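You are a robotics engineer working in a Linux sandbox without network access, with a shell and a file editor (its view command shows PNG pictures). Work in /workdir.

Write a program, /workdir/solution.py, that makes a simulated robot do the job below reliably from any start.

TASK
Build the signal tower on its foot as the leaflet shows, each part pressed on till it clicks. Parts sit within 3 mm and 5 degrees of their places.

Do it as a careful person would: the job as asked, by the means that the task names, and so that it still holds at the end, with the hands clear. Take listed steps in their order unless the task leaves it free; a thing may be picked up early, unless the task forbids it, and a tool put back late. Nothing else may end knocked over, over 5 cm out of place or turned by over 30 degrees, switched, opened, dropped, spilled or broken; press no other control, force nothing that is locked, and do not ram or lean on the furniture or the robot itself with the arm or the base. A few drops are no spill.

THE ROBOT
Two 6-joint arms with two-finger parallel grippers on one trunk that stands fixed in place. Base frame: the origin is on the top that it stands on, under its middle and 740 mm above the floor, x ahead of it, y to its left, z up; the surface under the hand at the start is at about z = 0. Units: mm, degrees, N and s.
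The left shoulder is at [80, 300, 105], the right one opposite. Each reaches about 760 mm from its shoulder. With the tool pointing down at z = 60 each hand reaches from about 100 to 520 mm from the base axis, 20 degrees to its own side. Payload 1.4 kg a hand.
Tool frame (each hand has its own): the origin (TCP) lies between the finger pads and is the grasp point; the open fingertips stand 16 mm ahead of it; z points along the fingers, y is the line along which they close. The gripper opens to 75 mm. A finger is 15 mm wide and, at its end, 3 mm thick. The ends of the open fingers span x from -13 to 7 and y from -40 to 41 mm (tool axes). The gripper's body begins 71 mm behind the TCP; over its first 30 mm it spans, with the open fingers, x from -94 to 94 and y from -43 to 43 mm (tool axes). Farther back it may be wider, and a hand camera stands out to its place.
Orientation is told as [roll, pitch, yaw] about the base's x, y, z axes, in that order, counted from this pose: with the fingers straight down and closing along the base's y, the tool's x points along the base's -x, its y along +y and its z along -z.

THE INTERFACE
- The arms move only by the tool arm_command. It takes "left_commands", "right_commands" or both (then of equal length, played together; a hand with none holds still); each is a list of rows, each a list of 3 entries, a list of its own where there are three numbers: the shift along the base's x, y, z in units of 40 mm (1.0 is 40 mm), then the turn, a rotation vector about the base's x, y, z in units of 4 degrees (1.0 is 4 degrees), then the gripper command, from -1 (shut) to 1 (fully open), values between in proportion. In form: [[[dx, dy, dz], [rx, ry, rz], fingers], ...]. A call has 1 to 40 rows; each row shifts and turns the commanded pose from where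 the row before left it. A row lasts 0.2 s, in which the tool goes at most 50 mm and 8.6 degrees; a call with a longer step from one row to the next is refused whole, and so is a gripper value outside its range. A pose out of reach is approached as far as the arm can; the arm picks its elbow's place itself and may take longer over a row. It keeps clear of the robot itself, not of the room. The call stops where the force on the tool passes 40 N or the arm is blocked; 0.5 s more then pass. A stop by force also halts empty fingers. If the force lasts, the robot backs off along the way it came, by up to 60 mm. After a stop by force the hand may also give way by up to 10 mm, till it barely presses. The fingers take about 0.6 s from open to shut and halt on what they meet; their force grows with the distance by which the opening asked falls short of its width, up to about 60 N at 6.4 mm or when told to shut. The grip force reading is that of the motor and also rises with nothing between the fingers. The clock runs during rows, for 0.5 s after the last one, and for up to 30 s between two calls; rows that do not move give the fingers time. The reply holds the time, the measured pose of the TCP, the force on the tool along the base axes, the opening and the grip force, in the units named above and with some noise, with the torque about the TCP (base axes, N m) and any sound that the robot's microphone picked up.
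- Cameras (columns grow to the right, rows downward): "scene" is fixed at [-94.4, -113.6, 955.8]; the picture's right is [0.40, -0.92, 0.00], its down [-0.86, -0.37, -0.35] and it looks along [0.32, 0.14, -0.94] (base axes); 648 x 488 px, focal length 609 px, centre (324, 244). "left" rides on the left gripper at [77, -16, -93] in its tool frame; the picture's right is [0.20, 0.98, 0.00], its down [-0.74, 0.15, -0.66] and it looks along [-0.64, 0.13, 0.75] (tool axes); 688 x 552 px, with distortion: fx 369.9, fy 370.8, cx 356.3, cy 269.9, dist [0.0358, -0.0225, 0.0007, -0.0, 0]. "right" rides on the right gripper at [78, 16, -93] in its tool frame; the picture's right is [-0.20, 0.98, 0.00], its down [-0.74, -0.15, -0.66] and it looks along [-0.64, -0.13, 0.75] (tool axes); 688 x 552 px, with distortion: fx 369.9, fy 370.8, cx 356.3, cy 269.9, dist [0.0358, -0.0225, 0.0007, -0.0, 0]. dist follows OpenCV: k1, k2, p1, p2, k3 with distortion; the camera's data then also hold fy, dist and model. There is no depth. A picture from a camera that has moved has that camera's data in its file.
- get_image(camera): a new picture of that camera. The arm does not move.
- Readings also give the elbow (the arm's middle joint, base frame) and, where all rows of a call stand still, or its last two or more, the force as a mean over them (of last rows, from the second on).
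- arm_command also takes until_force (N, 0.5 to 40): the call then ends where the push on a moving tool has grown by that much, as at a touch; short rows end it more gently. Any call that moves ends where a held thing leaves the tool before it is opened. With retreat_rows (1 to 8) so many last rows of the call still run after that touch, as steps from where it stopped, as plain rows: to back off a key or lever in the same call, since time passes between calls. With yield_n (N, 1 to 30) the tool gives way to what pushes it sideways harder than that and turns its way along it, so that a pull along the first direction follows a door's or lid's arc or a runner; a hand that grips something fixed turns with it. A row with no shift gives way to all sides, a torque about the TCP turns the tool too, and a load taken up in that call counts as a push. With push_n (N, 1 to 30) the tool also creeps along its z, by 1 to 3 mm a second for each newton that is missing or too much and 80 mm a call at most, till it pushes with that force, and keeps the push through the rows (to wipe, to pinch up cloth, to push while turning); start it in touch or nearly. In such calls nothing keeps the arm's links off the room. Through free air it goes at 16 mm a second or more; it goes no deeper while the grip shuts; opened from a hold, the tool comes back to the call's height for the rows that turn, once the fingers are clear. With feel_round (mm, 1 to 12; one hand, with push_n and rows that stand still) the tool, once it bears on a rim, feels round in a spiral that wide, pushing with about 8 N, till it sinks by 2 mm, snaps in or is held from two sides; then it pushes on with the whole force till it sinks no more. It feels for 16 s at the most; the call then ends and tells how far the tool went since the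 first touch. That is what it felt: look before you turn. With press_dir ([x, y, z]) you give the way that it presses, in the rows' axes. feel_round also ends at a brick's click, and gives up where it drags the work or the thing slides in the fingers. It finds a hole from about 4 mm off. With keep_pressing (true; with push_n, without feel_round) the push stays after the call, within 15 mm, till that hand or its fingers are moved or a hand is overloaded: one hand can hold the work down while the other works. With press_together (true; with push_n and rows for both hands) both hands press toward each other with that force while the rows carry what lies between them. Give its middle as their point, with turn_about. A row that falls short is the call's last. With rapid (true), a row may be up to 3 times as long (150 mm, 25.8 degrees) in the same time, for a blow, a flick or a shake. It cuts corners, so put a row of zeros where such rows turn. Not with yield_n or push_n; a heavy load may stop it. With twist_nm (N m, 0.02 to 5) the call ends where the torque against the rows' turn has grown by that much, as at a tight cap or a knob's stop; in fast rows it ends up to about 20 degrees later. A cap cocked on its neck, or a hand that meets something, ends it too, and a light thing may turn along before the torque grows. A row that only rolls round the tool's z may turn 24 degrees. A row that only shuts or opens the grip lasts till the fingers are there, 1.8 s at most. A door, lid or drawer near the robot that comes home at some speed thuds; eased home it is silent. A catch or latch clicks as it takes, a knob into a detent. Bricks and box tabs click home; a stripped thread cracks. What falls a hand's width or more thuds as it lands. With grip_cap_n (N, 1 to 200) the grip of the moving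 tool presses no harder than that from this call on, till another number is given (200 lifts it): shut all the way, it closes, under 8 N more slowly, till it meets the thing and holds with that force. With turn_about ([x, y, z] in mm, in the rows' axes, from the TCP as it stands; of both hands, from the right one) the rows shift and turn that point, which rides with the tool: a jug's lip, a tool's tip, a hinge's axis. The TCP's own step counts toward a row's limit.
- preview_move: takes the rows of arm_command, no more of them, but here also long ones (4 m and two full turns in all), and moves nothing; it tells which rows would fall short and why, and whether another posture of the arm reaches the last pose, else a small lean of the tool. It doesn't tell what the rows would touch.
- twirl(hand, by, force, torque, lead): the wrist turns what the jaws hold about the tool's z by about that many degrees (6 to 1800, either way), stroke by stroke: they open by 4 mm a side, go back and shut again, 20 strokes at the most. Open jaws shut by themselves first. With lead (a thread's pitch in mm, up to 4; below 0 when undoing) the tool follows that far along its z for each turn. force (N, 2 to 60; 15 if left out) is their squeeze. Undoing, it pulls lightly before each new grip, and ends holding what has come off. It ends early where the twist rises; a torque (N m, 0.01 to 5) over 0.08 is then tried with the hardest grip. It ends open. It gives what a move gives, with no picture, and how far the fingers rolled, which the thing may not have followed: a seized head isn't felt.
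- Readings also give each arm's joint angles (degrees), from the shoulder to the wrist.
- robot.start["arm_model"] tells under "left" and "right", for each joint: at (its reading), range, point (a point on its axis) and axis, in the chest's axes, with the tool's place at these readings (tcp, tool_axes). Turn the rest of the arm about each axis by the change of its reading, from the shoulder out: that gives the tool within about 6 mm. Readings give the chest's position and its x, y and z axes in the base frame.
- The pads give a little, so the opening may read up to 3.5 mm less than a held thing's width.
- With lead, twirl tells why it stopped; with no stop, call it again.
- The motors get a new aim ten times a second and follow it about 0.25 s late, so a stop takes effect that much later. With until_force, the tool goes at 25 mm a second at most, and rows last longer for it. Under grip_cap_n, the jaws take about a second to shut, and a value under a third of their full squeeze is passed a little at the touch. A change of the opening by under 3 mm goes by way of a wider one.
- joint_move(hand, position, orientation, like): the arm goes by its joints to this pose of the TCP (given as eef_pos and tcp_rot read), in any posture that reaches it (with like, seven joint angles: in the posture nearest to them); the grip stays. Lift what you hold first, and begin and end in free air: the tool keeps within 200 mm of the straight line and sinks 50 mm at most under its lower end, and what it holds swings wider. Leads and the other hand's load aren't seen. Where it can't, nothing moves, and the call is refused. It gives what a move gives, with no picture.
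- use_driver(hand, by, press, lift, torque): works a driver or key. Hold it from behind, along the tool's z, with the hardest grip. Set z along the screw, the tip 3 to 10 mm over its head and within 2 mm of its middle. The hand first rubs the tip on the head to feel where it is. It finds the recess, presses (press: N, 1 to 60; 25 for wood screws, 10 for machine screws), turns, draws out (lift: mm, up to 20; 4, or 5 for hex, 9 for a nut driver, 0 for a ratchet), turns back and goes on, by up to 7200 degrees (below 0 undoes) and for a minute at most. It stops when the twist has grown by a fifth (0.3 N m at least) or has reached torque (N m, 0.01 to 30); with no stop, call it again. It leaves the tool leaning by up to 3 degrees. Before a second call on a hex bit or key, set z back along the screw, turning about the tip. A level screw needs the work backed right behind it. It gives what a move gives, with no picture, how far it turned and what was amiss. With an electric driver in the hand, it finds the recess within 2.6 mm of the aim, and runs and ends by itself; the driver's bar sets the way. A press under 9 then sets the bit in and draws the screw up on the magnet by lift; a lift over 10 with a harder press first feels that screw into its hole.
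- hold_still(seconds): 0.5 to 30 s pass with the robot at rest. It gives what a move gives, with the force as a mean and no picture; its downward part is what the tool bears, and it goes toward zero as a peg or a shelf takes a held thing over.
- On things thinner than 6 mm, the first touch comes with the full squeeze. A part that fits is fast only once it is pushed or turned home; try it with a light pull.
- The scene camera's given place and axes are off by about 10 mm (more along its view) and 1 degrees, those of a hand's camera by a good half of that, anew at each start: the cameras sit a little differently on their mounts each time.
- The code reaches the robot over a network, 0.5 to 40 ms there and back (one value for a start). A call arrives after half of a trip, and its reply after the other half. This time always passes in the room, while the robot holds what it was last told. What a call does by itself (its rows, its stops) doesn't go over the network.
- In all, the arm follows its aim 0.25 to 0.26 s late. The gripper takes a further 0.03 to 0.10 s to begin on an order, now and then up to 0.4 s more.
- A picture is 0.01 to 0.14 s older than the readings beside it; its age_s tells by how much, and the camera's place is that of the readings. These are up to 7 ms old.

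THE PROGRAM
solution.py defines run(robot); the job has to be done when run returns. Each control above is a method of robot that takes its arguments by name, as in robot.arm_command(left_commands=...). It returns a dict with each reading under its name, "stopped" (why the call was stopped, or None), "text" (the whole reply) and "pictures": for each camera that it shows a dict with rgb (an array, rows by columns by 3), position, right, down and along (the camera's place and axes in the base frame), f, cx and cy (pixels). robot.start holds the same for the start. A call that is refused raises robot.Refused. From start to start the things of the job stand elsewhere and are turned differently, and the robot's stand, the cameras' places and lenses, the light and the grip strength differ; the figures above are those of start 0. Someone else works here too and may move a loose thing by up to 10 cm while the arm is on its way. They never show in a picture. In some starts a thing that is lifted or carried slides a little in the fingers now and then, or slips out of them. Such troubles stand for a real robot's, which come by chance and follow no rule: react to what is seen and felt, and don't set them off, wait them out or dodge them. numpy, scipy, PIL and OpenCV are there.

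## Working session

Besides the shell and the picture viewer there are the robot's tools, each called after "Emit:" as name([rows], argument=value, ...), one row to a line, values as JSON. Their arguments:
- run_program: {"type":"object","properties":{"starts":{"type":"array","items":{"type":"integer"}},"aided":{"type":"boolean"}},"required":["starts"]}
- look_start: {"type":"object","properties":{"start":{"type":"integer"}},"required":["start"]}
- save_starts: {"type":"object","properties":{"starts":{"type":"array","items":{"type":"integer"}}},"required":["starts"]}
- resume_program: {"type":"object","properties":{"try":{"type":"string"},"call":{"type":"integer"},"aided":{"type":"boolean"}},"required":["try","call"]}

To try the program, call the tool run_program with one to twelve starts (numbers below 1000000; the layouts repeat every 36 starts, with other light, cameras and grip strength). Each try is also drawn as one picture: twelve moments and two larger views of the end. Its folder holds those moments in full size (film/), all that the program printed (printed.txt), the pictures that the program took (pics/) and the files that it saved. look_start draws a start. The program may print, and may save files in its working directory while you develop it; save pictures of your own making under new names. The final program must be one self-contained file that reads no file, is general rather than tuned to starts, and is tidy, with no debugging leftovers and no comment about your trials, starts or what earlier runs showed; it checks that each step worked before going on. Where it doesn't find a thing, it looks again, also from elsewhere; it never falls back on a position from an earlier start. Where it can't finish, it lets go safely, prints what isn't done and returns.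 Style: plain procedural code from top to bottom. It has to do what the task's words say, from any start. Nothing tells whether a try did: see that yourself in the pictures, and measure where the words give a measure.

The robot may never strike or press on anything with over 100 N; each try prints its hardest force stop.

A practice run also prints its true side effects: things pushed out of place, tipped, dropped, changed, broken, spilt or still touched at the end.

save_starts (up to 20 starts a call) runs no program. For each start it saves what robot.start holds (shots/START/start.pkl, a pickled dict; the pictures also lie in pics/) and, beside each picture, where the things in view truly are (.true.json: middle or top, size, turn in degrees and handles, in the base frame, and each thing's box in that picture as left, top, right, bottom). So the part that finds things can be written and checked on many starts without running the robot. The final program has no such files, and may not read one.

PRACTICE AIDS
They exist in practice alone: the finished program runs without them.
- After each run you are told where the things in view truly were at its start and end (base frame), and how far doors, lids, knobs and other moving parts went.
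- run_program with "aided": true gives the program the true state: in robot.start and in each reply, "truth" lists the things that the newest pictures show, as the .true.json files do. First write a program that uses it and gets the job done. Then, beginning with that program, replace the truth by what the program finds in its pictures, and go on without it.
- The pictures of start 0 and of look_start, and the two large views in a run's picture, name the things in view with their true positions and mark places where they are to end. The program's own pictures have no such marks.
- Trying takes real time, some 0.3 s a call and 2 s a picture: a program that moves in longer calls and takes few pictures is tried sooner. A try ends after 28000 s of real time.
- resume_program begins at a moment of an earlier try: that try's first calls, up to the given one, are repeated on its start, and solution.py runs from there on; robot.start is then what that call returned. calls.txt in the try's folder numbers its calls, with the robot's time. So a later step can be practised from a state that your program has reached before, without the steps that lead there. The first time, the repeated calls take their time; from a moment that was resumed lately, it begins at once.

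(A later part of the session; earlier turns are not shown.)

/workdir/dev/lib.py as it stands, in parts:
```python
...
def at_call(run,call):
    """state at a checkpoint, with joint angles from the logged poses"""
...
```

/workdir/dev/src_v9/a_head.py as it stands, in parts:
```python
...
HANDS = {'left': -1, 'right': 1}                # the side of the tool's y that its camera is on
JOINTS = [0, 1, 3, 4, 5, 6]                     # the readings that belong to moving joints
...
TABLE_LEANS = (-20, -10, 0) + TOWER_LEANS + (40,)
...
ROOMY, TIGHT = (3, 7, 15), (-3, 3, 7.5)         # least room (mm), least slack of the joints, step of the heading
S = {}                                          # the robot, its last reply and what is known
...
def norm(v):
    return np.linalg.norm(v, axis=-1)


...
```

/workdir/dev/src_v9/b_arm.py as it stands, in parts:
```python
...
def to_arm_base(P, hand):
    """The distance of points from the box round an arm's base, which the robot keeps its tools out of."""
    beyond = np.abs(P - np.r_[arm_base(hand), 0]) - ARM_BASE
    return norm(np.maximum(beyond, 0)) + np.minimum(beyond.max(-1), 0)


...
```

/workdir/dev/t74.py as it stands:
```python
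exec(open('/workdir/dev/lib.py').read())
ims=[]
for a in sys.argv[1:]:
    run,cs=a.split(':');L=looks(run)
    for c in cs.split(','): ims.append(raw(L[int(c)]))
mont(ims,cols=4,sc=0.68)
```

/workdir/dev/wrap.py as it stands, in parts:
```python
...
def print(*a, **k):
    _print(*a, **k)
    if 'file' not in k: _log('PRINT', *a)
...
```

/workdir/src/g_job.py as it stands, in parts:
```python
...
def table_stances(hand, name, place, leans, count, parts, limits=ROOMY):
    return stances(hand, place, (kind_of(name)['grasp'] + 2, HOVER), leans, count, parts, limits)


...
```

Emit:
run_program(starts=[288,292,300,302,303,306,308,310,311,312,313,314])

```text
start 288: the program ran to its end; ended at 371 s after 367 calls; force stops 0; side effects: none; picture: runs/062_start288/film.png
truly, at the start (base frame, mm): black terminal base middle [314.0, 103.0, 15.0], turned 6.0 degrees; green lamp unit middle [34.0, -101.0, 19.0], turned -60.0 degrees; green lens middle [271.0, 300.0, 19.0], turned -11.0 degrees; yellow lamp unit middle [98.0, 41.0, 19.0], turned 122.0 degrees; yellow lens middle [270.0, 189.0, 19.0], turned 150.0 degrees; red lamp unit middle [168.0, -102.0, 19.0], turned 132.0 degrees; red lens middle [240.0, -188.0, 19.0], turned 45.0 degrees; grey buzzer middle [355.0, -85.0, 14.0], turned -179.0 degrees; white top cap middle [115.0, 165.0, 9.0], turned 162.0 degrees; leaflet middle [523.0, -130.0, 133.0], turned -88.0 degrees; brass air fitting middle [175.0, 462.0, 20.0], turned -90.0 degrees; brass air fitting middle [175.0, 508.0, 20.0], turned -90.0 degrees; leaflet middle [499.0, 670.0, 133.0], turned -90.0 degrees
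truly, at the end (base frame, mm): black terminal base middle [230.0, -30.0, 41.0], turned -20.0 degrees; green lamp unit middle [230.0, -30.0, 69.0], turned -145.0 degrees; green lens middle [230.0, -30.0, 81.0], turned -103.0 degrees; yellow lamp unit middle [230.0, -30.0, 113.0], turned -143.0 degrees; yellow lens middle [230.0, -30.0, 125.0], turned 100.0 degrees; red lamp unit middle [230.0, -30.0, 158.0], turned 159.0 degrees; red lens middle [230.0, -30.0, 169.0], turned 100.0 degrees; grey buzzer middle [230.0, -30.0, 196.0], turned -159.0 degrees; white top cap middle [230.0, -30.0, 213.0], turned 83.0 degrees; orange finger pin middle [270.0, 405.0, 24.0], turned -90.0 degrees; orange finger pin middle [270.0, 445.0, 24.0], turned -90.0 degrees; orange finger pin middle [270.0, 485.0, 24.0], turned -90.0 degrees; brass air fitting middle [175.0, 462.0, 20.0], turned -90.0 degrees; leaflet middle [523.0, -130.0, 133.0], turned -88.0 degrees; leaflet middle [499.0, 670.0, 133.0], turned -90.0 degrees
the white cap is not where it was
the tower is built
END built 9 snaps 9 pops 0 calls 367 pics 114 real 963 cpu 55

start 292: the program ran to its end; ended at 431 s after 414 calls; force stops 0; side effects: none; picture: runs/062_start292/film.png
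truly, at the start (base frame, mm): black terminal base middle [412.0, -47.0, 15.0], turned 58.0 degrees; green lamp unit middle [308.0, -236.0, 19.0], turned -33.0 degrees; green lens middle [201.0, 42.0, 19.0], turned -45.0 degrees; yellow lamp unit middle [305.0, 74.0, 19.0], turned -89.0 degrees; yellow lens middle [156.0, -53.0, 19.0], turned -90.0 degrees; red lamp unit middle [267.0, -36.0, 19.0], turned 96.0 degrees; red lens middle [136.0, -223.0, 19.0], turned -160.0 degrees; grey buzzer middle [332.0, -361.0, 14.0], turned 169.0 degrees; white top cap middle [341.0, 178.0, 9.0], turned 144.0 degrees; orange finger pin middle [320.0, 305.0, 24.0], turned -90.0 degrees; orange finger pin middle [320.0, 345.0, 24.0], turned -90.0 degrees; orange finger pin middle [320.0, 385.0, 24.0], turned -90.0 degrees; orange finger pin middle [320.0, 425.0, 24.0], turned -90.0 degrees; brass air fitting middle [225.0, 362.0, 20.0], turned -90.0 degrees; leaflet middle [580.0, -152.0, 133.0], turned -88.0 degrees; leaflet middle [549.0, 570.0, 133.0], turned -90.0 degrees
truly, at the end (base frame, mm): black terminal base middle [280.0, -130.0, 41.0], turned 74.0 degrees; green lamp unit middle [280.0, -130.0, 69.0], turned -10.0 degrees; green lens middle [280.0, -130.0, 81.0], turned -76.0 degrees; yellow lamp unit middle [280.0, -130.0, 113.0], turned -109.0 degrees; yellow lens middle [280.0, -130.0, 125.0], turned -121.0 degrees; red lamp unit middle [280.0, -130.0, 158.0], turned 93.0 degrees; red lens middle [280.0, -130.0, 169.0], turned 150.0 degrees; grey buzzer middle [280.0, -130.0, 196.0], turned -140.0 degrees; white top cap middle [280.0, -130.0, 213.0], turned 122.0 degrees; brass air fitting middle [225.0, 362.0, 20.0], turned -90.0 degrees; brass air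 fitting middle [225.0, 408.0, 20.0], turned -90.0 degrees; orange finger pin middle [320.0, 385.0, 24.0], turned -90.0 degrees; orange finger pin middle [320.0, 345.0, 24.0], turned -90.0 degrees; orange finger pin middle [320.0, 425.0, 24.0], turned -90.0 degrees; orange finger pin middle [320.0, 305.0, 24.0], turned -90.0 degrees; leaflet middle [580.0, -152.0, 133.0], turned -88.0 degrees
the grey buzzer is not where it was
the grey buzzer has been moved
[328] heard: snap, pop
the tower is built
END built 9 snaps 10 pops 1 calls 414 pics 125 real 1041 cpu 67

start 300: the program ran to its end; ended at 149 s after 102 calls; force stops 0; side effects: none; picture: runs/062_start300/film.png
truly, at the start (base frame, mm): black terminal base middle [185.0, 224.0, 15.0], turned -148.0 degrees; green lamp unit middle [137.0, -241.0, 19.0], turned 2.0 degrees; green lens middle [-1.0, 141.0, 19.0], turned 143.0 degrees; yellow lamp unit middle [279.0, 221.0, 19.0], turned -100.0 degrees; yellow lens middle [350.0, -174.0, 19.0], turned 56.0 degrees; red lamp unit middle [118.0, -34.0, 19.0], turned 70.0 degrees; red lens middle [261.0, -203.0, 19.0], turned -89.0 degrees; grey buzzer middle [104.0, -120.0, 14.0], turned 159.0 degrees; white top cap middle [280.0, 83.0, 9.0], turned -134.0 degrees; orange finger pin middle [270.0, 355.0, 24.0], turned -90.0 degrees; orange finger pin middle [270.0, 395.0, 24.0], turned -90.0 degrees; brass air fitting middle [175.0, 458.0, 20.0], turned -90.0 degrees; leaflet middle [528.0, -24.0, 133.0], turned -87.0 degrees; leaflet middle [499.0, 620.0, 133.0], turned -90.0 degrees
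truly, at the end (base frame, mm): black terminal base middle [230.0, -80.0, 41.0], turned 131.0 degrees; green lamp unit middle [142.0, -317.0, 19.0], turned 5.0 degrees; green lens middle [-1.0, 141.0, 19.0], turned 143.0 degrees; yellow lamp unit middle [279.0, 221.0, 19.0], turned -100.0 degrees; yellow lens middle [350.0, -174.0, 19.0], turned 56.0 degrees; red lamp unit middle [118.0, -34.0, 19.0], turned 70.0 degrees; red lens middle [261.0, -203.0, 19.0], turned -89.0 degrees; grey buzzer middle [104.0, -120.0, 14.0], turned 159.0 degrees; white top cap middle [280.0, 83.0, 9.0], turned -134.0 degrees; orange finger pin middle [270.0, 355.0, 24.0], turned -90.0 degrees; orange finger pin middle [270.0, 395.0, 24.0], turned -90.0 degrees; orange finger pin middle [270.0, 435.0, 24.0], turned -90.0 degrees; brass air fitting middle [175.0, 412.0, 20.0], turned -90.0 degrees; orange finger pin middle [270.0, 475.0, 24.0], turned -90.0 degrees; brass air fitting middle [175.0, 458.0, 20.0], turned -90.0 degrees; leaflet middle [499.0, 620.0, 133.0], turned -90.0 degrees
the green lamp has been moved
[51] right hand out of reach, approached as far as the arm can: row 6 (row 6: joint 4 at its end (1 is at the shoulder); short by 4.0 mm and 0.0 degrees)
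no hand can get at the green lamp
no hand can get at the green lamp
no hand can get at the green lamp
no hand can get at the green lamp
no hand can get at the green lamp
no hand can get at the green lamp
no hand can get at the green lamp
no hand can get at the green lamp
no hand can get at the green lamp
no hand can get at the green lamp
no hand can get at the green lamp
no hand can get at the green lamp
no hand can get at the green lamp
no hand can get at the green lamp
no hand can get at the green lamp
no hand can get at the green lamp
no hand can get at the green lamp
no hand can get at the green lamp
no hand can get at the green lamp
no hand can get at the green lamp
no hand can get at the green lamp
no hand can get at the green lamp
no hand can get at the green lamp
no hand can get at the green lamp
no hand can get at the green lamp
not done: the green lamp is not on the tower; the green lens is not on the tower; the yellow lamp is not on the tower; the yellow lens is not on the tower; the red lamp is not on the tower; the red lens is not on the tower; the grey buzzer is not on the tower; the white cap is not on the tower
END built 1 snaps 1 pops 0 calls 102 pics 45 real 377 cpu 70

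start 302: the program ran to its end; ended at 428 s after 403 calls; force stops 0; side effects: none; picture: runs/062_start302/film.png
truly, at the start (base frame, mm): black terminal base middle [260.0, -123.0, 15.0], turned 2.0 degrees; green lamp unit middle [155.0, -251.0, 19.0], turned -67.0 degrees; green lens middle [173.0, 250.0, 19.0], turned 112.0 degrees; yellow lamp unit middle [175.0, 110.0, 19.0], turned 43.0 degrees; yellow lens middle [353.0, 35.0, 19.0], turned -136.0 degrees; red lamp unit middle [350.0, -52.0, 19.0], turned -36.0 degrees; red lens middle [245.0, -243.0, 19.0], turned 64.0 degrees; grey buzzer middle [338.0, -223.0, 14.0], turned 132.0 degrees; white top cap middle [116.0, -110.0, 9.0], turned -130.0 degrees; leaflet middle [522.0, -85.0, 133.0], turned -94.0 degrees; orange finger pin middle [270.0, 525.0, 24.0], turned -90.0 degrees; brass air fitting middle [175.0, 462.0, 20.0], turned -90.0 degrees; brass air fitting middle [175.0, 508.0, 20.0], turned -90.0 degrees; leaflet middle [499.0, 670.0, 133.0], turned -90.0 degrees
truly, at the end (base frame, mm): black terminal base middle [230.0, -30.0, 41.0], turned -11.0 degrees; green lamp unit middle [230.0, -30.0, 69.0], turned -113.0 degrees; green lens middle [230.0, -30.0, 81.0], turned 9.0 degrees; yellow lamp unit middle [230.0, -30.0, 113.0], turned 26.0 degrees; yellow lens middle [230.0, -30.0, 125.0], turned -140.0 degrees; red lamp unit middle [230.0, -30.0, 158.0], turned -19.0 degrees; red lens middle [230.0, -30.0, 169.0], turned 134.0 degrees; grey buzzer middle [230.0, -30.0, 196.0], turned 175.0 degrees; white top cap middle [230.0, -30.0, 213.0], turned -96.0 degrees; orange finger pin middle [270.0, 405.0, 24.0], turned -90.0 degrees; orange finger pin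 middle [270.0, 485.0, 24.0], turned -90.0 degrees; brass air fitting middle [175.0, 462.0, 20.0], turned -90.0 degrees; orange finger pin middle [270.0, 525.0, 24.0], turned -90.0 degrees; leaflet middle [522.0, -85.0, 133.0], turned -94.0 degrees; leaflet middle [499.0, 670.0, 133.0], turned -90.0 degrees
the green lens is not where it was
[18] left hand out of reach, approached as far as the arm can: row 6 (row 6: joint 4 at its end (1 is at the shoulder); short by 10.0 mm and 0.0 degrees)
[244] heard: snap, pop
the tower is built
END built 9 snaps 10 pops 1 calls 403 pics 115 real 1066 cpu 62

start 303: the program ran to its end; ended at 427 s after 403 calls; force stops 0; side effects: none; picture: runs/062_start303/film.png
truly, at the start (base frame, mm): black terminal base middle [250.0, 88.0, 15.0], turned -165.0 degrees; green lamp unit middle [382.0, -82.0, 19.0], turned -55.0 degrees; green lens middle [315.0, -168.0, 19.0], turned -180.0 degrees; yellow lamp unit middle [181.0, 174.0, 19.0], turned -14.0 degrees; yellow lens middle [190.0, -22.0, 19.0], turned 13.0 degrees; red lamp unit middle [100.0, -117.0, 19.0], turned -40.0 degrees; red lens middle [358.0, 151.0, 19.0], turned -33.0 degrees; grey buzzer middle [395.0, -203.0, 14.0], turned 78.0 degrees; white top cap middle [148.0, 251.0, 9.0], turned -85.0 degrees; orange finger pin middle [320.0, 405.0, 24.0], turned -90.0 degrees; orange finger pin middle [320.0, 445.0, 24.0], turned -90.0 degrees; orange finger pin middle [320.0, 485.0, 24.0], turned -90.0 degrees; leaflet middle [576.0, -21.0, 133.0], turned -91.0 degrees; leaflet middle [549.0, 670.0, 133.0], turned -90.0 degrees
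truly, at the end (base frame, mm): black terminal base middle [280.0, -30.0, 41.0], turned -179.0 degrees; green lamp unit middle [280.0, -30.0, 69.0], turned -24.0 degrees; green lens middle [280.0, -30.0, 81.0], turned -138.0 degrees; yellow lamp unit middle [280.0, -30.0, 113.0], turned -71.0 degrees; yellow lens middle [280.0, -30.0, 125.0], turned -5.0 degrees; red lamp unit middle [280.0, -30.0, 158.0], turned -36.0 degrees; red lens middle [280.0, -30.0, 169.0], turned -60.0 degrees; grey buzzer middle [280.0, -30.0, 196.0], turned 111.0 degrees; white top cap middle [280.0, -30.0, 213.0], turned -95.0 degrees; orange finger pin middle [320.0, 405.0, 24.0], turned -90.0 degrees; brass air fitting middle [225.0, 462.0, 20.0], turned -90.0 degrees; brass air fitting middle [225.0, 508.0, 20.0], turned -90.0 degrees; leaflet middle [576.0, -21.0, 133.0], turned -91.0 degrees; leaflet middle [549.0, 670.0, 133.0], turned -90.0 degrees
[387] heard: pop
the tower is built
END built 9 snaps 10 pops 1 calls 403 pics 118 real 1010 cpu 58

start 306: the program ran to its end; ended at 513 s after 450 calls; force stops 0; side effects: none; picture: runs/062_start306/film.png
truly, at the start (base frame, mm): black terminal base middle [244.0, 297.0, 15.0], turned 28.0 degrees; green lamp unit middle [-18.0, -177.0, 19.0], turned 78.0 degrees; green lens middle [170.0, 77.0, 19.0], turned 74.0 degrees; yellow lamp unit middle [390.0, 209.0, 19.0], turned 143.0 degrees; yellow lens middle [293.0, 24.0, 19.0], turned 149.0 degrees; red lamp unit middle [88.0, 75.0, 19.0], turned 104.0 degrees; red lens middle [288.0, -196.0, 19.0], turned -24.0 degrees; grey buzzer middle [162.0, -249.0, 14.0], turned 152.0 degrees; white top cap middle [163.0, -143.0, 9.0], turned -23.0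 degrees; leaflet middle [454.0, -107.0, 133.0], turned -86.0 degrees; orange finger pin middle [220.0, 485.0, 24.0], turned -90.0 degrees; orange finger pin middle [220.0, 525.0, 24.0], turned -90.0 degrees; brass air fitting middle [125.0, 462.0, 20.0], turned -90.0 degrees; brass air fitting middle [125.0, 508.0, 20.0], turned -90.0 degrees; leaflet middle [449.0, 670.0, 133.0], turned -90.0 degrees
truly, at the end (base frame, mm): black terminal base middle [180.0, -30.0, 41.0], turned -89.0 degrees; green lamp unit middle [180.0, -30.0, 69.0], turned -39.0 degrees; green lens middle [180.0, -30.0, 81.0], turned 67.0 degrees; yellow lamp unit middle [180.0, -30.0, 113.0], turned 88.0 degrees; yellow lens middle [180.0, -30.0, 125.0], turned 112.0 degrees; red lamp unit middle [180.0, -30.0, 158.0], turned 161.0 degrees; red lens middle [180.0, -30.0, 169.0], turned 16.0 degrees; grey buzzer middle [180.0, -30.0, 196.0], turned -86.0 degrees; white top cap middle [180.0, -30.0, 213.0], turned -60.0 degrees; orange finger pin middle [220.0, 405.0, 24.0], turned -90.0 degrees; orange finger pin middle [220.0, 485.0, 24.0], turned -90.0 degrees; orange finger pin middle [220.0, 525.0, 24.0], turned -90.0 degrees; brass air fitting middle [125.0, 462.0, 20.0], turned -90.0 degrees; leaflet middle [454.0, -107.0, 133.0], turned -86.0 degrees; leaflet middle [449.0, 670.0, 133.0], turned -90.0 degrees
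the grey buzzer is not where it was
[373] heard: snap, pop, pop, pop
[399] heard: pop
[424] heard: pop
[430] heard: snap, pop
the tower is built
END built 9 snaps 15 pops 6 calls 450 pics 133 real 1236 cpu 76

start 308: the program ran to its end; ended at 493 s after 453 calls; force stops 0; side effects: none; picture: runs/062_start308/film.png
truly, at the start (base frame, mm): black terminal base middle [229.0, 83.0, 15.0], turned 98.0 degrees; green lamp unit middle [255.0, -315.0, 19.0], turned 160.0 degrees; green lens middle [354.0, 260.0, 19.0], turned -25.0 degrees; yellow lamp unit middle [196.0, 298.0, 19.0], turned -34.0 degrees; yellow lens middle [252.0, -133.0, 19.0], turned -162.0 degrees; red lamp unit middle [326.0, 79.0, 19.0], turned 108.0 degrees; red lens middle [139.0, -148.0, 19.0], turned 114.0 degrees; grey buzzer middle [377.0, -41.0, 14.0], turned 17.0 degrees; white top cap middle [172.0, -41.0, 9.0], turned 125.0 degrees; orange finger pin middle [320.0, 405.0, 24.0], turned -90.0 degrees; orange finger pin middle [320.0, 445.0, 24.0], turned -90.0 degrees; brass air fitting middle [225.0, 462.0, 20.0], turned -90.0 degrees; orange finger pin middle [320.0, 525.0, 24.0], turned -90.0 degrees; brass air fitting middle [225.0, 508.0, 20.0], turned -90.0 degrees; leaflet middle [536.0, 33.0, 133.0], turned -88.0 degrees; leaflet middle [549.0, 670.0, 133.0], turned -90.0 degrees
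truly, at the end (base frame, mm): black terminal base middle [280.0, -30.0, 41.0], turned 94.0 degrees; green lamp unit middle [280.0, -30.0, 69.0], turned -115.0 degrees; green lens middle [280.0, -30.0, 81.0], turned -70.0 degrees; yellow lamp unit middle [280.0, -30.0, 113.0], turned -133.0 degrees; yellow lens middle [280.0, -30.0, 125.0], turned 178.0 degrees; red lamp unit middle [280.0, -30.0, 158.0], turned 151.0 degrees; red lens middle [280.0, -30.0, 169.0], turned 147.0 degrees; grey buzzer middle [280.0, -30.0, 196.0], turned -5.0 degrees; white top cap middle [280.0, -30.0, 213.0], turned 138.0 degrees; orange finger pin middle [320.0, 405.0, 24.0], turned -90.0 degrees; orange finger pin middle [320.0, 445.0, 24.0], turned -90.0 degrees; leaflet middle [549.0, 670.0, 133.0], turned -90.0 degrees; leaflet middle [536.0, 33.0, 133.0], turned -88.0 degrees
[278] heard: snap, pop
[426] heard: snap, pop
the tower is built
END built 9 snaps 11 pops 2 calls 453 pics 127 real 1184 cpu 70

start 310: the program ran to its end; ended at 386 s after 373 calls; force stops 0; side effects: none; picture: runs/062_start310/film.png
truly, at the start (base frame, mm): black terminal base middle [331.0, 123.0, 15.0], turned -178.0 degrees; green lamp unit middle [187.0, -315.0, 19.0], turned 170.0 degrees; green lens middle [151.0, -173.0, 19.0], turned 75.0 degrees; yellow lamp unit middle [104.0, 93.0, 19.0], turned 71.0 degrees; yellow lens middle [396.0, 46.0, 19.0], turned -106.0 degrees; red lamp unit middle [60.0, -105.0, 19.0], turned 93.0 degrees; red lens middle [383.0, -197.0, 19.0], turned -131.0 degrees; grey buzzer middle [291.0, -321.0, 14.0], turned 165.0 degrees; white top cap middle [296.0, -26.0, 9.0], turned -40.0 degrees; orange finger pin middle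 [320.0, 305.0, 24.0], turned -90.0 degrees; orange finger pin middle [320.0, 345.0, 24.0], turned -90.0 degrees; orange finger pin middle [320.0, 385.0, 24.0], turned -90.0 degrees; orange finger pin middle [320.0, 425.0, 24.0], turned -90.0 degrees; brass air fitting middle [225.0, 362.0, 20.0], turned -90.0 degrees; leaflet middle [570.0, -158.0, 133.0], turned -85.0 degrees; leaflet middle [549.0, 570.0, 133.0], turned -90.0 degrees
truly, at the end (base frame, mm): black terminal base middle [280.0, -130.0, 41.0], turned 152.0 degrees; green lamp unit middle [280.0, -130.0, 69.0], turned -105.0 degrees; green lens middle [280.0, -130.0, 81.0], turned 102.0 degrees; yellow lamp unit middle [280.0, -130.0, 113.0], turned 12.0 degrees; yellow lens middle [280.0, -130.0, 125.0], turned -113.0 degrees; red lamp unit middle [280.0, -130.0, 158.0], turned -2.0 degrees; red lens middle [280.0, -130.0, 169.0], turned 176.0 degrees; grey buzzer middle [280.0, -130.0, 196.0], turned -139.0 degrees; white top cap middle [280.0, -130.0, 213.0], turned 24.0 degrees; brass air fitting middle [225.0, 362.0, 20.0], turned -90.0 degrees; orange finger pin middle [320.0, 385.0, 24.0], turned -90.0 degrees; orange finger pin middle [320.0, 345.0, 24.0], turned -90.0 degrees; orange finger pin middle [320.0, 425.0, 24.0], turned -90.0 degrees; orange finger pin middle [320.0, 305.0, 24.0], turned -90.0 degrees; leaflet middle [570.0, -158.0, 133.0], turned -85.0 degrees; leaflet middle [549.0, 570.0, 133.0], turned -90.0 degrees
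[216] heard: snap, pop
the tower is built
END built 9 snaps 10 pops 1 calls 373 pics 109 real 956 cpu 48

start 311: the program ran to its end; ended at 433 s after 411 calls; force stops 0; side effects: none; picture: runs/062_start311/film.png
truly, at the start (base frame, mm): black terminal base middle [227.0, -53.0, 15.0], turned 82.0 degrees; green lamp unit middle [169.0, -258.0, 19.0], turned 92.0 degrees; green lens middle [278.0, 63.0, 19.0], turned -22.0 degrees; yellow lamp unit middle [99.0, 164.0, 19.0], turned -121.0 degrees; yellow lens middle [297.0, -338.0, 19.0], turned 152.0 degrees; red lamp unit middle [368.0, -28.0, 19.0], turned -78.0 degrees; red lens middle [124.0, -79.0, 19.0], turned 111.0 degrees; grey buzzer middle [294.0, -261.0, 14.0], turned 93.0 degrees; white top cap middle [169.0, -165.0, 9.0], turned 18.0 degrees; orange finger pin middle [320.0, 305.0, 24.0], turned -90.0 degrees; orange finger pin middle [320.0, 345.0, 24.0], turned -90.0 degrees; orange finger pin middle [320.0, 385.0, 24.0], turned -90.0 degrees; orange finger pin middle [320.0, 425.0, 24.0], turned -90.0 degrees; brass air fitting middle [225.0, 408.0, 20.0], turned -90.0 degrees; leaflet middle [549.0, 570.0, 133.0], turned -90.0 degrees; leaflet middle [559.0, 0.0, 133.0], turned -91.0 degrees
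truly, at the end (base frame, mm): black terminal base middle [280.0, -130.0, 41.0], turned 85.0 degrees; green lamp unit middle [280.0, -130.0, 69.0], turned 109.0 degrees; green lens middle [280.0, -130.0, 81.0], turned -44.0 degrees; yellow lamp unit middle [280.0, -130.0, 113.0], turned 148.0 degrees; yellow lens middle [280.0, -130.0, 125.0], turned -101.0 degrees; red lamp unit middle [280.0, -130.0, 158.0], turned -52.0 degrees; red lens middle [280.0, -130.0, 169.0], turned 86.0 degrees; grey buzzer middle [280.0, -130.0, 196.0], turned 136.0 degrees; white top cap middle [280.0, -130.0, 213.0], turned 49.0 degrees; orange finger pin middle [320.0, 345.0, 24.0], turned -90.0 degrees; orange finger pin middle [320.0, 305.0, 24.0], turned -90.0 degrees; leaflet middle [549.0, 570.0, 133.0], turned -90.0 degrees; leaflet middle [559.0, 0.0, 133.0], turned -91.0 degrees
the green lamp has been moved
[248] heard: snap, pop
the tower is built
END built 9 snaps 10 pops 1 calls 411 pics 122 real 1064 cpu 65

start 312: the program ran to its end; ended at 522 s after 464 calls; force stops 0; side effects: none; picture: runs/062_start312/film.png
truly, at the start (base frame, mm): black terminal base middle [252.0, 230.0, 15.0], turned 3.0 degrees; green lamp unit middle [147.0, -86.0, 19.0], turned 48.0 degrees; green lens middle [352.0, 386.0, 19.0], turned 28.0 degrees; yellow lamp unit middle [153.0, 241.0, 19.0], turned 51.0 degrees; yellow lens middle [349.0, -132.0, 19.0], turned -138.0 degrees; red lamp unit middle [375.0, 293.0, 19.0], turned -11.0 degrees; red lens middle [224.0, -241.0, 19.0], turned 98.0 degrees; grey buzzer middle [269.0, -88.0, 14.0], turned 176.0 degrees; white top cap middle [153.0, 398.0, 9.0], turned 5.0 degrees; leaflet middle [560.0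, 152.0, 133.0], turned -84.0 degrees; orange finger pin middle [320.0, 505.0, 24.0], turned -90.0 degrees; orange finger pin middle [320.0, 545.0, 24.0], turned -90.0 degrees; orange finger pin middle [320.0, 585.0, 24.0], turned -90.0 degrees; brass air fitting middle [225.0, 562.0, 20.0], turned -90.0 degrees; orange finger pin middle [320.0, 625.0, 24.0], turned -90.0 degrees; brass air fitting middle [225.0, 608.0, 20.0], turned -90.0 degrees
truly, at the end (base frame, mm): black terminal base middle [280.0, 70.0, 41.0], turned 45.0 degrees; green lamp unit middle [280.0, 70.0, 69.0], turned 82.0 degrees; green lens middle [280.0, 70.0, 81.0], turned -19.0 degrees; yellow lamp unit middle [280.0, 70.0, 113.0], turned 22.0 degrees; yellow lens middle [280.0, 70.0, 125.0], turned -81.0 degrees; red lamp unit middle [280.0, 70.0, 158.0], turned -56.0 degrees; red lens middle [280.0, 70.0, 169.0], turned 93.0 degrees; grey buzzer middle [280.0, 70.0, 196.0], turned 173.0 degrees; white top cap middle [280.0, 70.0, 213.0], turned -22.0 degrees; brass air fitting middle [225.0, 562.0, 20.0], turned -90.0 degrees; orange finger pin middle [320.0, 585.0, 24.0], turned -90.0 degrees; brass air fitting middle [225.0, 608.0, 20.0], turned -90.0 degrees; orange finger pin middle [320.0, 625.0, 24.0], turned -90.0 degrees; leaflet middle [560.0, 152.0, 133.0], turned -84.0 degrees
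[28] right hand out of reach, approached as far as the arm can: row 2 (row 2: the arm would meet the robot's body; short by 12.0 mm and 0.0 degrees)
the right arm stopped: out of reach
the black base has been moved
the white cap has been moved
the red lens has been moved
[336] heard: snap, pop
the tower is built
END built 9 snaps 10 pops 1 calls 464 pics 142 real 1179 cpu 86

start 313: the program ran to its end; ended at 425 s after 404 calls; force stops 0; side effects: none; picture: runs/062_start313/film.png
truly, at the start (base frame, mm): black terminal base middle [230.0, 88.0, 15.0], turned 4.0 degrees; green lamp unit middle [193.0, -374.0, 19.0], turned 12.0 degrees; green lens middle [174.0, -210.0, 19.0], turned 14.0 degrees; yellow lamp unit middle [30.0, 104.0, 19.0], turned 64.0 degrees; yellow lens middle [297.0, -279.0, 19.0], turned -82.0 degrees; red lamp unit middle [380.0, -240.0, 19.0], turned 66.0 degrees; red lens middle [334.0, 50.0, 19.0], turned 79.0 degrees; grey buzzer middle [378.0, -407.0, 14.0], turned 70.0 degrees; white top cap middle [372.0, -66.0, 9.0], turned -166.0 degrees; orange finger pin middle [320.0, 305.0, 24.0], turned -90.0 degrees; orange finger pin middle [320.0, 345.0, 24.0], turned -90.0 degrees; orange finger pin middle [320.0, 385.0, 24.0], turned -90.0 degrees; orange finger pin middle [320.0, 425.0, 24.0], turned -90.0 degrees; leaflet middle [537.0, -126.0, 133.0], turned -92.0 degrees; leaflet middle [549.0, 570.0, 133.0], turned -90.0 degrees
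truly, at the end (base frame, mm): black terminal base middle [280.0, -130.0, 41.0], turned -35.0 degrees; green lamp unit middle [280.0, -130.0, 69.0], turned 119.0 degrees; green lens middle [280.0, -130.0, 81.0], turned 60.0 degrees; yellow lamp unit middle [280.0, -130.0, 113.0], turned 143.0 degrees; yellow lens middle [280.0, -130.0, 125.0], turned -35.0 degrees; red lamp unit middle [280.0, -130.0, 158.0], turned 94.0 degrees; red lens middle [280.0, -130.0, 169.0], turned 61.0 degrees; grey buzzer middle [280.0, -130.0, 196.0], turned 154.0 degrees; white top cap middle [280.0, -130.0, 213.0], turned -76.0 degrees; brass air fitting middle [225.0, 362.0, 20.0], turned -90.0 degrees; orange finger pin middle [320.0, 385.0, 24.0], turned -90.0 degrees; orange finger pin middle [320.0, 345.0, 24.0], turned -90.0 degrees; orange finger pin middle [320.0, 305.0, 24.0], turned -90.0 degrees; leaflet middle [537.0, -126.0, 133.0], turned -92.0 degrees; leaflet middle [549.0, 570.0, 133.0], turned -90.0 degrees
the black base is not where it was
[295] heard: thud stopped in row 11 (right hand): the held thing left the tool; the commanded pose is now the measured one
the grey buzzer slipped out of the fingers
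[297] right hand out of reach, approached as far as the arm can: row 6 (row 6: joint 4 at its end (1 is at the shoulder); short by 4.0 mm and 0.0 degrees)
the tower is built
END built 9 snaps 9 pops 0 calls 404 pics 120 real 1023 cpu 58

start 314: the program ran to its end; ended at 421 s after 402 calls; force stops 0; side effects: none; picture: runs/062_start314/film.png
truly, at the start (base frame, mm): black terminal base middle [374.0, 41.0, 15.0], turned -31.0 degrees; green lamp unit middle [170.0, -306.0, 19.0], turned 18.0 degrees; green lens middle [172.0, 150.0, 19.0], turned 136.0 degrees; yellow lamp unit middle [211.0, -92.0, 19.0], turned 96.0 degrees; yellow lens middle [367.0, -157.0, 19.0], turned 179.0 degrees; red lamp unit middle [256.0, 7.0, 19.0], turned -65.0 degrees; red lens middle [176.0, -214.0, 19.0], turned 134.0 degrees; grey buzzer middle [358.0, -260.0, 14.0], turned 100.0 degrees; white top cap middle [174.0, 21.0, 9.0], turned 3.0 degrees; orange finger pin middle [320.0, 305.0, 24.0], turned -90.0 degrees; leaflet middle [529.0, -263.0, 133.0], turned -87.0 degrees; orange finger pin middle [320.0, 345.0, 24.0], turned -90.0 degrees; orange finger pin middle [320.0, 385.0, 24.0], turned -90.0 degrees; orange finger pin middle [320.0, 425.0, 24.0], turned -90.0 degrees; brass air fitting middle [225.0, 362.0, 20.0], turned -90.0 degrees; leaflet middle [549.0, 570.0, 133.0], turned -90.0 degrees
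truly, at the end (base frame, mm): black terminal base middle [280.0, -130.0, 41.0], turned -41.0 degrees; green lamp unit middle [280.0, -130.0, 69.0], turned 73.0 degrees; green lens middle [280.0, -130.0, 81.0], turned 97.0 degrees; yellow lamp unit middle [280.0, -130.0, 113.0], turned 58.0 degrees; yellow lens middle [280.0, -130.0, 125.0], turned -94.0 degrees; red lamp unit middle [280.0, -130.0, 158.0], turned -56.0 degrees; red lens middle [280.0, -130.0, 169.0], turned -178.0 degrees; grey buzzer middle [280.0, -130.0, 196.0], turned 130.0 degrees; white top cap middle [280.0, -130.0, 213.0], turned -30.0 degrees; brass air fitting middle [225.0, 362.0, 20.0], turned -90.0 degrees; brass air fitting middle [225.0, 408.0, 20.0], turned -90.0 degrees; orange finger pin middle [320.0, 385.0, 24.0], turned -90.0 degrees; orange finger pin middle [320.0, 345.0, 24.0], turned -90.0 degrees; orange finger pin middle [320.0, 425.0, 24.0], turned -90.0 degrees; orange finger pin middle [320.0, 305.0, 24.0], turned -90.0 degrees; leaflet middle [529.0, -263.0, 133.0], turned -87.0 degrees
[311] heard: snap, pop
the tower is built
END built 9 snaps 10 pops 1 calls 402 pics 124 real 1015 cpu 59
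```

```bash
cd /workdir && python3 dev/t60.py 062; cat dev/lib.py | head -50; W=170 dev/lg 062_start300 44 54 'locate|PRINT \['
```

```text
1 l 1/17 1/9 2/20 2/20 3/21 1/17 3/20 2/16
1 r 2/20 2/22 2/18 1/19
2 l 2/15
2 r 2/33 1/21 3/-20 2/21 1/12 1/20 2/10 2/20 2/8 2/19
3 l 2/17 2/11 2/20 2/21 1/14
3 r 2/22 2/21 2/20 1/21 1/8 1/19
4 l 2/22 1/18 2/20 0/13 3/36 3/32
4 r 2/22 2/22 2/21 3/30 1/25
5 l 1/17 3/25 4/33 1/20
5 r 1/21 3/25 2/21 3/20 2/30 2/18 2/9
6 l 3/36 2/24 3/27 1/14
6 r 2/29 3/20! 2/20 3/30! 3/20! 1/17 2/18
7 l 3/33
7 r 1/18 2/26 2/26 2/23 3/19! 4/35 2/20 4/34! 2/18 1/19
8 l 2/32
8 r 2/23 3/31! 4/30 3/31 1/22 3/24 3/18 3/33 3/32 2/18!
9 l 13/31 14/30
9 r 15/23 12/36 13/37! 13/32!!! 15/34 12/36 14/24 12/33 15/23
import glob,pickle,json,numpy as np,cv2,sys,time
src=''.join(open(f).read() for f in sorted(glob.glob('/workdir/src/[a-z]_*.py')))
exec(compile(src,'sol','exec'),globals())
STARTS=sorted(int(f.split('/')[-2]) for f in glob.glob('/workdir/shots/*/start.pkl'))
def load(s):
    st=pickle.load(open(f'/workdir/shots/{s}/start.pkl','rb'));S.clear();S['reply']=st;S['model']=st['arm_model'];S['error']=dict.fromkeys(HANDS,(np.zeros(3),np.eye(3)));return st
def truth(s,cam='scene'):
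    return json.load(open(f'/workdir/shots/{s}/pics/000_{cam}.true.json'))['things']
def short(n):
    return {'black terminal base':'black base','white top cap':'white cap'}.get(n,n.replace(' unit',''))
def mont(ims,out='/workdir/dev/v.png',cols=4,sc=0.7):
    ims=[cv2.resize(i,None,fx=sc,fy=sc,interpolation=cv2.INTER_AREA if sc<1 else cv2.INTER_CUBIC) for i in ims]
    H=max(i.shape[0] for i in ims);W=max(i.shape[1] for i in ims)
    rows=(len(ims)+cols-1)//cols
    o=np.zeros((rows*H,cols*W,3),np.uint8)
    for k,i in enumerate(ims): o[k//cols*H:k//cols*H+i.shape[0],k%cols*W:k%cols*W+i.shape[1]]=i
    cv2.imwrite(out,o[:,:,::-1])
def looks(run):
    out={}
    with open(glob.glob(f'/workdir/runs/{run}*/looks.pkl')[0],'rb') as f:
        while 1:
            try: l=pickle.load(f)
            except EOFError: return out
            out[l['call']]=l
def restore(l):
    S.clear();S.update(pickle.loads(l['S']));S['reply']=l['reply'];S.setdefault('foot yaw',0);pic=dict(l['pic'],rgb=cv2.imdecode(l['jpg'],1))
    v=view_of(pic);v['rgb']=pic['rgb']
    return dict(v,p=v['p']+S['scene shift']) if l['cam']=='scene' else on_hand(v,l['cam'])
def draw(v,items,sc=2.5,half=120,txt=''):
    """items: (view,shape,fit)"""
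    D=[]
    for w,sh,f in items:
        P,uv,n=placed(w,sh,f['p'],f['R']);off,g=nearest_edges(w,uv,n,1.5);D.append((uv,(np.abs(off)<.9)&(g>.025)))
    U=np.vstack([d[0] for d in D]);c=((U.min(0)+U.max(0))/2).round()
    M=np.array([[-sc,0,sc*(c[0]+half)],[0,-sc,sc*(c[1]+half)]],float)
    im=cv2.warpAffine((255*(v['rgb']/255.)**0.7).astype(np.uint8),M,(int(2*half*sc),int(2*half*sc)),flags=cv2.INTER_CUBIC)
    for uv,ok in D:
        for u,o in zip(uv@M[:,:2].T+M[:,2],ok): cv2.circle(im,(int(u[0]*8),int(u[1]*8)),8,(0,255,255) if o else (255,0,255),-1,cv2.LINE_AA,3)
    cv2.putText(im,txt,(5,20),0,.6,(255,255,0),2)
    return im
def raw(l,sc=1):
    im=cv2.imdecode(l['jpg'],1);im=np.ascontiguousarray(im if l['cam']=='scene' else im[::-1,::-1]);cv2.putText(im,str(l['call']),(5,25),0,0.8,(255,255,0),2);return im
def at_call(run,call):
    """state at a checkpoint, with joint angles from the logged poses"""
    import re
    d=glob.glob(f'/workdir/runs/{run}*')[0];L=looks(run);l=L[max(c for c in L if c<=call)]
    cps=pickle.load(open(d+'/cps.pkl','rb'));S.clear();S.update(pickle.loads(cps[max(c for c in cps if c<=call)]));S['reply']=dict(l['reply'])
    for ln in open(d+'/log.txt'):
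        m=re.match(r'\[(\d+)\]\s+mv (\w) \d+ \S+ > (\S+) (\S+) F \S+ g (\S+)',ln)
        if m and int(m[1])<=call:
[44]    mv l 4 [0.1,-0.5,6.0] > [233.6,-86.4,80.5] [-2.0,-8.8,-64.9] F [-0.2,-0.3,0.4] g 0.0
[45]    mv l 4 [0.0,0.0,12.0] > [233.5,-86.7,92.9] [-2.0,-9.0,-64.9] F [-0.5,-0.5,0.3] g 0.0
[45] STEP built 1 snaps 1 pops 0
[45] SEARCH ['green lamp']
[46]    pic scene
[46] PICK right green lamp -8.4 -10
[46] TRAVEL right [139.5,-241.1,68.0] -8.4 -10
[46] PARK left
[47]    mv l 20 [23.8,458.5,97.1] > [258.6,373.8,191.1] [0.1,-19.9,20.2] F [1.4,1.1,2.1] g 0.0
[48]    mv r 7 [-127.9,65.4,-103.3] > [142.7,-233.3,88.3] [-0.8,9.4,-7.9] F [0.8,-1.0,1.8] g 75.0
[49]    pic right
[49]   locate (36, 6) share 0.74 10.2 d [-0.7,-40.4,-4.7] tilt [0.3,-0.9]
[49]   locate (16, 6) share 0.67 8.8 d [-0.8,0.7,-11.0] tilt [1.3,-1.1]
[49]   locate (16, 6) share 0.66 8.6 d [-1.1,1.0,-19.3] tilt [1.5,-1.6]
[49]   locate (16, 6) share 0.73 8.8 d [-0.4,0.4,-9.6] tilt [0.9,-1.0]
[49]   locate (16, 6) share 0.91 8.5 d [0.4,-0.5,-0.7] tilt [0.4,0.1]
[49]   see_part green lamp [139.3,-282.9,0.0] err [-0.6,-7.7,2.1] bend [0.0,0.1,0.6]
[49] PRINT the green lamp has been moved
[49] BACK_OFF
[50]    mv r 3 [0.0,0.0,0.0] > [142.5,-233.4,88.2] [-0.8,9.4,-7.9] F [0.1,0.1,0.8] g 75.0
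[51]    mv r 6 [0.0,0.0,50.0] > [141.8,-233.8,132.2] [-0.8,9.5,-7.9] F [0.2,-1.1,-1.1] g 75.0 right hand out of reach, approached as far as the arm can: row 6 (row 6: joi
[51] PRINT [51] right hand out of reach, approached as far as the arm can: row 6 (row 6: joint 4 at its end (1 is at the shoulder); short by 4.0 mm and 0.0 degrees)
[51] STEP built 1 snaps 1 pops 0
[51] SEARCH ['green lamp']
[52]    pic scene
[52] PRINT no hand can get at the green lamp
[52] BACK_OFF
[53]    mv r 3 [0.0,0.0,0.0] > [141.8,-233.8,132.3] [-0.8,9.4,-7.9] F [0.0,-1.0,-1.6] g 75.0
[53] STEP built 1 snaps 1 pops 0
[53] SEARCH ['green lamp']
[54]    pic scene
[54] PRINT no hand can get at the green lamp
[54] BACK_OFF
```

View /workdir/runs/062_start300/film.png

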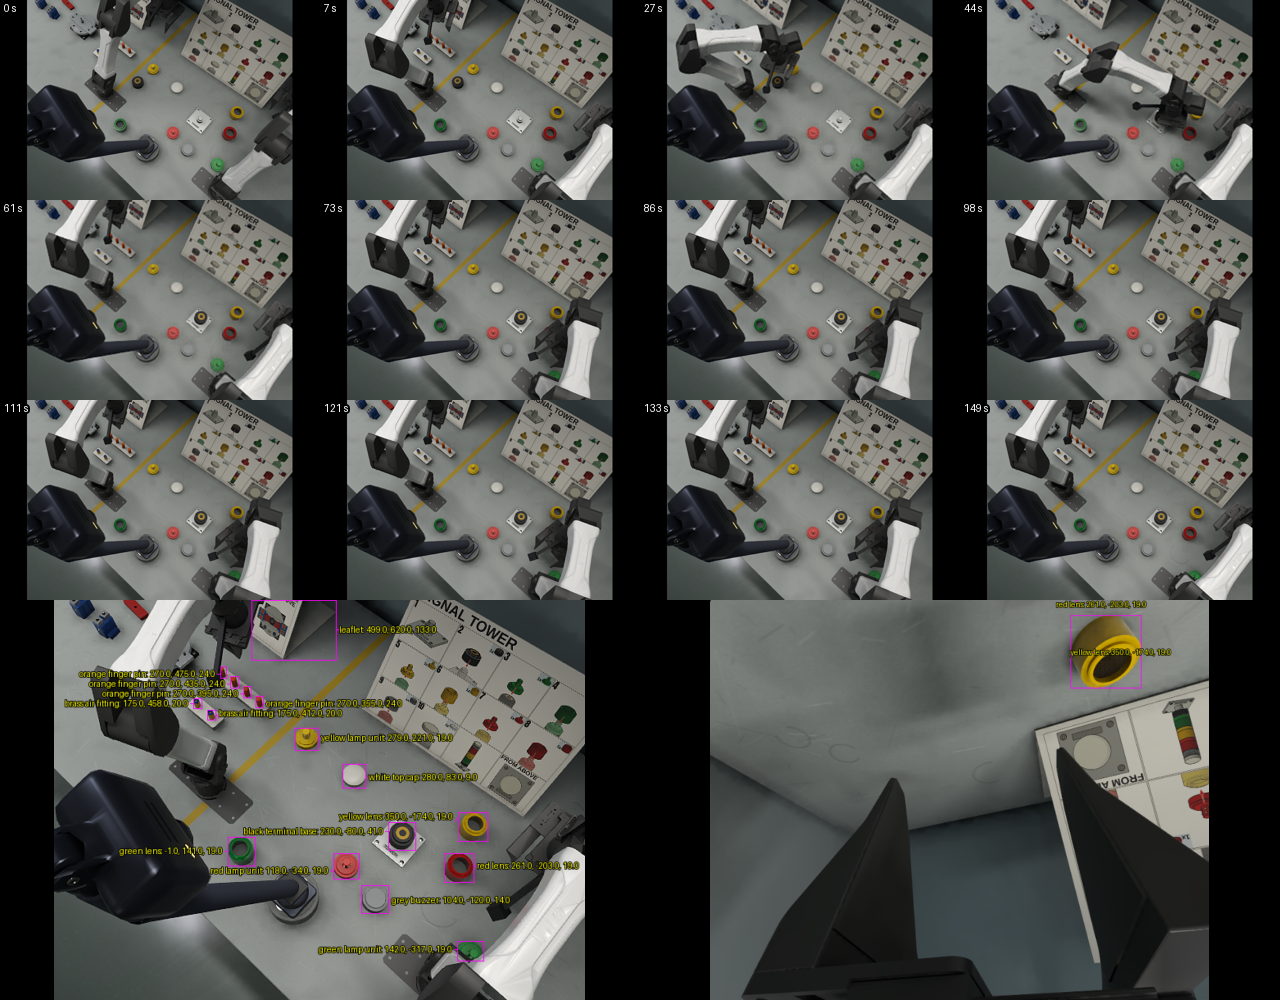

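```bash
cd /workdir && grep -E "note|mv " runs/062_start300/log.txt | awk -F'[][]' '$2>=46' | grep -v "mv r 3 \[0.0,0.0,0.0\]" | cut -c1-220 | head -8;  grep -E "mv " runs/062_start300/log.txt | tail -3 | cut -c1-150; python3 dev/t74.py 062_start300:46,49,52,100
```

```text
[46]   note red lamp:1.04[119.0,-34.0] grey buzzer:0.96[104.0,-119.0] green lamp:0.93[139.0,-241.0] red lens:0.93[264.0,-202.0] white cap:0.90[281.0,86.0] green lens:0.86[-2.0,141.0]
[47]    mv l 20 [23.8,458.5,97.1] > [258.6,373.8,191.1] [0.1,-19.9,20.2] F [1.4,1.1,2.1] g 0.0
[48]    mv r 7 [-127.9,65.4,-103.3] > [142.7,-233.3,88.3] [-0.8,9.4,-7.9] F [0.8,-1.0,1.8] g 75.0
[51]    mv r 6 [0.0,0.0,50.0] > [141.8,-233.8,132.2] [-0.8,9.5,-7.9] F [0.2,-1.1,-1.1] g 75.0 right hand out of reach, approached as far as the arm can: row 6 (row 6: joint 4 at its end (1 is at the shoulder); short by 4
[52]   note yellow lamp:1.09[278.0,225.0] white cap:1.00[281.0,86.0] red lamp:0.98[119.0,-34.0] yellow lens:0.93[356.0,-171.0] grey buzzer:0.92[104.0,-119.0] green lens:0.88[-2.0,141.0]
[54]   note yellow lamp:1.10[278.0,225.0] red lamp:0.99[119.0,-34.0] white cap:0.99[281.0,86.0] grey buzzer:0.94[104.0,-119.0] yellow lens:0.92[356.0,-171.0] green lens:0.88[-2.0,141.0]
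[56]   note yellow lamp:1.08[278.0,225.0] red lamp:1.00[119.0,-34.0] white cap:0.99[281.0,86.0] grey buzzer:0.94[105.0,-119.0] yellow lens:0.93[356.0,-171.0] green lens:0.89[-2.0,141.0]
[58]   note yellow lamp:1.08[278.0,225.0] white cap:0.99[281.0,86.0] red lamp:0.98[119.0,-34.0] yellow lens:0.93[356.0,-171.0] grey buzzer:0.93[104.0,-119.0] green lens:0.89[-2.0,141.0]
[99]    mv r 3 [0.0,0.0,0.0] > [141.7,-233.3,132.5] [-0.8,9.5,-7.9] F [-0.8,-0.1,0.1] g 75.0
[101]    mv r 3 [0.0,0.0,0.0] > [141.7,-233.3,132.5] [-0.8,9.5,-7.9] F [0.0,0.1,0.1] g 75.0
[102]    mv r 6 [128.3,-66.7,57.5] > [268.6,-299.7,189.3] [0.4,-19.5,-0.6] F [-1.0,0.5,1.0] g 75.0
```

View /workdir/dev/v.png

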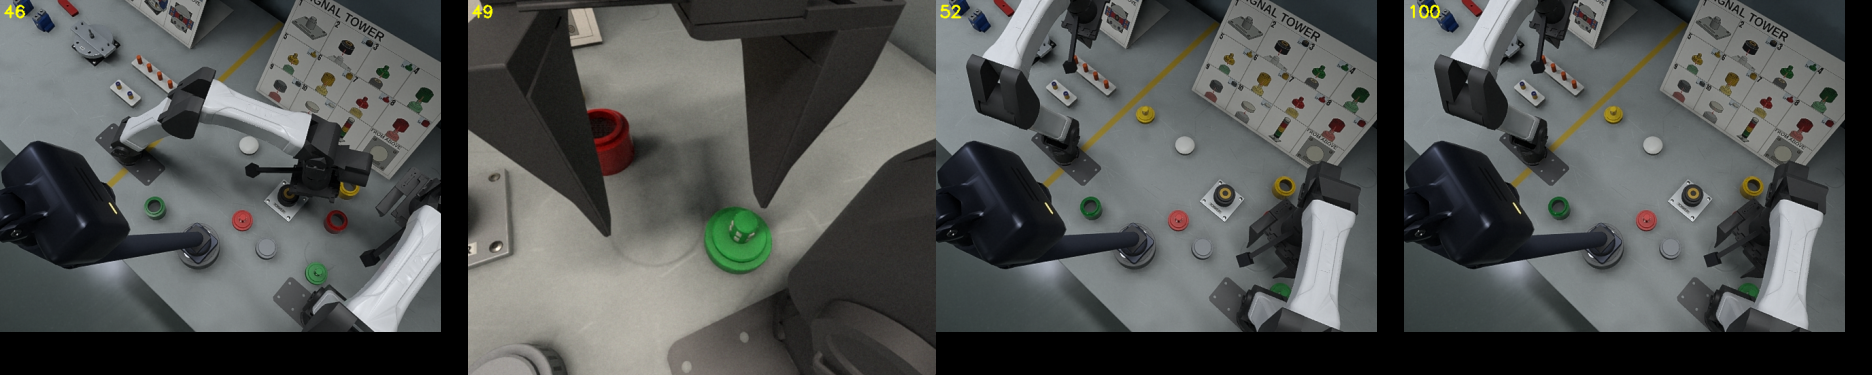

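```bash
cd /workdir && cat > dev/t80.py <<'EOF'
exec(open('/workdir/dev/lib.py').read())
at_call('062_start300',52)
S['error']=dict.fromkeys(HANDS,(np.zeros(3),np.eye(3)));S['failed']=[]
print({h:np.array(S['model'][h]['range'])[JOINTS].tolist() for h in ['right']}, S['park'])
def best(p,leans,lim):
    out={}
    for h in HANDS:
        for lean,(c,yaw) in table_stances(h,'green lamp',p,leans,1,[],lim).items(): out[h[0],int(lean)]=(round(c),round(yaw))
    return out
EXTRA=(-60,-50,-40,-30,50,60)
xs=list(range(-60,221,15))
print('     '+''.join('%5d'%x for x in xs))
for y in range(-480,1,20):
    row=''
    for x in xs:
        p=np.array([x,y,0.])
        if to_arm_base(p+[0,0,10],'right')<20 or norm(p[:2])<65: row+='    #';continue
        a=best(p,TABLE_LEANS,TIGHT)
        if a: row+='    .';continue
        b=best(p,EXTRA,TIGHT)
        row+='%5s'%('X' if not b else '%s%d'%max(b,key=b.get))
    print('%5d'%y+row,flush=True)
EOF
time python3 dev/t80.py
```

```text
{'right': [[-148.0, 173.0], [-88.0, 118.0], [2.0, 175.0], [-88.0, 88.0], [2.0, 178.0], [-118.0, 118.0]]} {'left': array([-1.99859228e+01, -2.00948403e+01,  1.05897961e+02,  7.41921188e+01,
        8.99999140e+01,  1.22090232e-02]), 'right': array([ 9.19222918e-03, -2.00894980e+01,  1.05886020e+02,  7.42070905e+01,
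        9.00045566e+01,  6.32537447e-04])}
       -60  -45  -30  -15    0   15   30   45   60   75   90  105  120  135  150  165  180  195  210
 -480    .    .    .    .    .    .    .    .    .    .    .    .    .    .    .    .    .    .    .
 -460    .    .    .    .    .    .    .    .    .    .    .    .    .    .    .    .    .    .    .
 -440    .    .    .    .    .    .    .    .    .    .    .    .    .    .    .    .    .    .    .
 -420    .    .    .    .    .    #    #    #    #    #    #    #    .    .    .    .    .    .    .
 -400    .    .    .    .    .    #    #    #    #    #    #    #    .    .    .    .    .    .    .
 -380    .    .    .    .    .    #    #    #    #    #    #    # r-40    .    .    .    .    .    .
 -360    .    .    X    X    X    #    #    #    #    #    #    #    X r-30    .    .    .    .    .
 -340    .    . r-40    X    X    #    #    #    #    #    #    #    X r-30    .    .    .    .    .
 -320    .    .    X    X    X    #    #    #    #    #    #    #    X r-40    .    .    .    .    .
 -300    .    .    . r-40    X    #    #    #    #    #    #    #    X r-40    .    .    .    .    .
 -280    .    .    . r-40    X    #    #    #    #    #    #    #    X r-40    .    .    .    .    .
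 -260    .    .    . r-30    X    #    #    #    #    #    #    # r-40 r-30    .    .    .    .    .
 -240    .    .    . r-30    X    #    #    #    #    #    #    # r-30    .    .    .    .    .    .
 -220    .    .    .    . r-40    #    #    #    #    #    #    #    .    .    .    .    .    .    .
 -200    .    .    .    .    .    #    #    #    #    #    #    #    .    .    .    .    .    .    .
 -180    .    .    .    .    .    #    #    #    #    #    #    #    .    .    .    .    .    .    .
 -160    .    .    .    .    .    .    .    .    .    .    .    .    .    .    .    .    .    .    .
 -140    .    .    .    .    .    .    .    .    .    .    .    .    .    .    .    .    .    .    .
 -120    .    .    .    .    .    .    .    .    .    .    .    .    .    .    .    .    .    .    .
 -100    .    .    .    .    .    .    .    .    .    .    .    .    .    .    .    .    .    .    .
  -80    .    .    .    .    .    .    .    .    .    .    .    .    .    .    .    .    .    .    .
  -60    X    X    X    #    #    #    .    .    .    .    .    .    .    .    .    .    .    .    .
  -40    X    #    #    #    #    #    #    #    .    .    .    .    .    .    .    .    .    .    .
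  -20    #    #    #    #    #    #    #    #    #    .    .    .    .    .    .    .    .    .    .
    0    #    #    #    #    #    #    #    #    #    .    .    .    .    .    .    .    .    .    .
real	1m26.329s
user	1m20.964s
sys	0m5.013s
```

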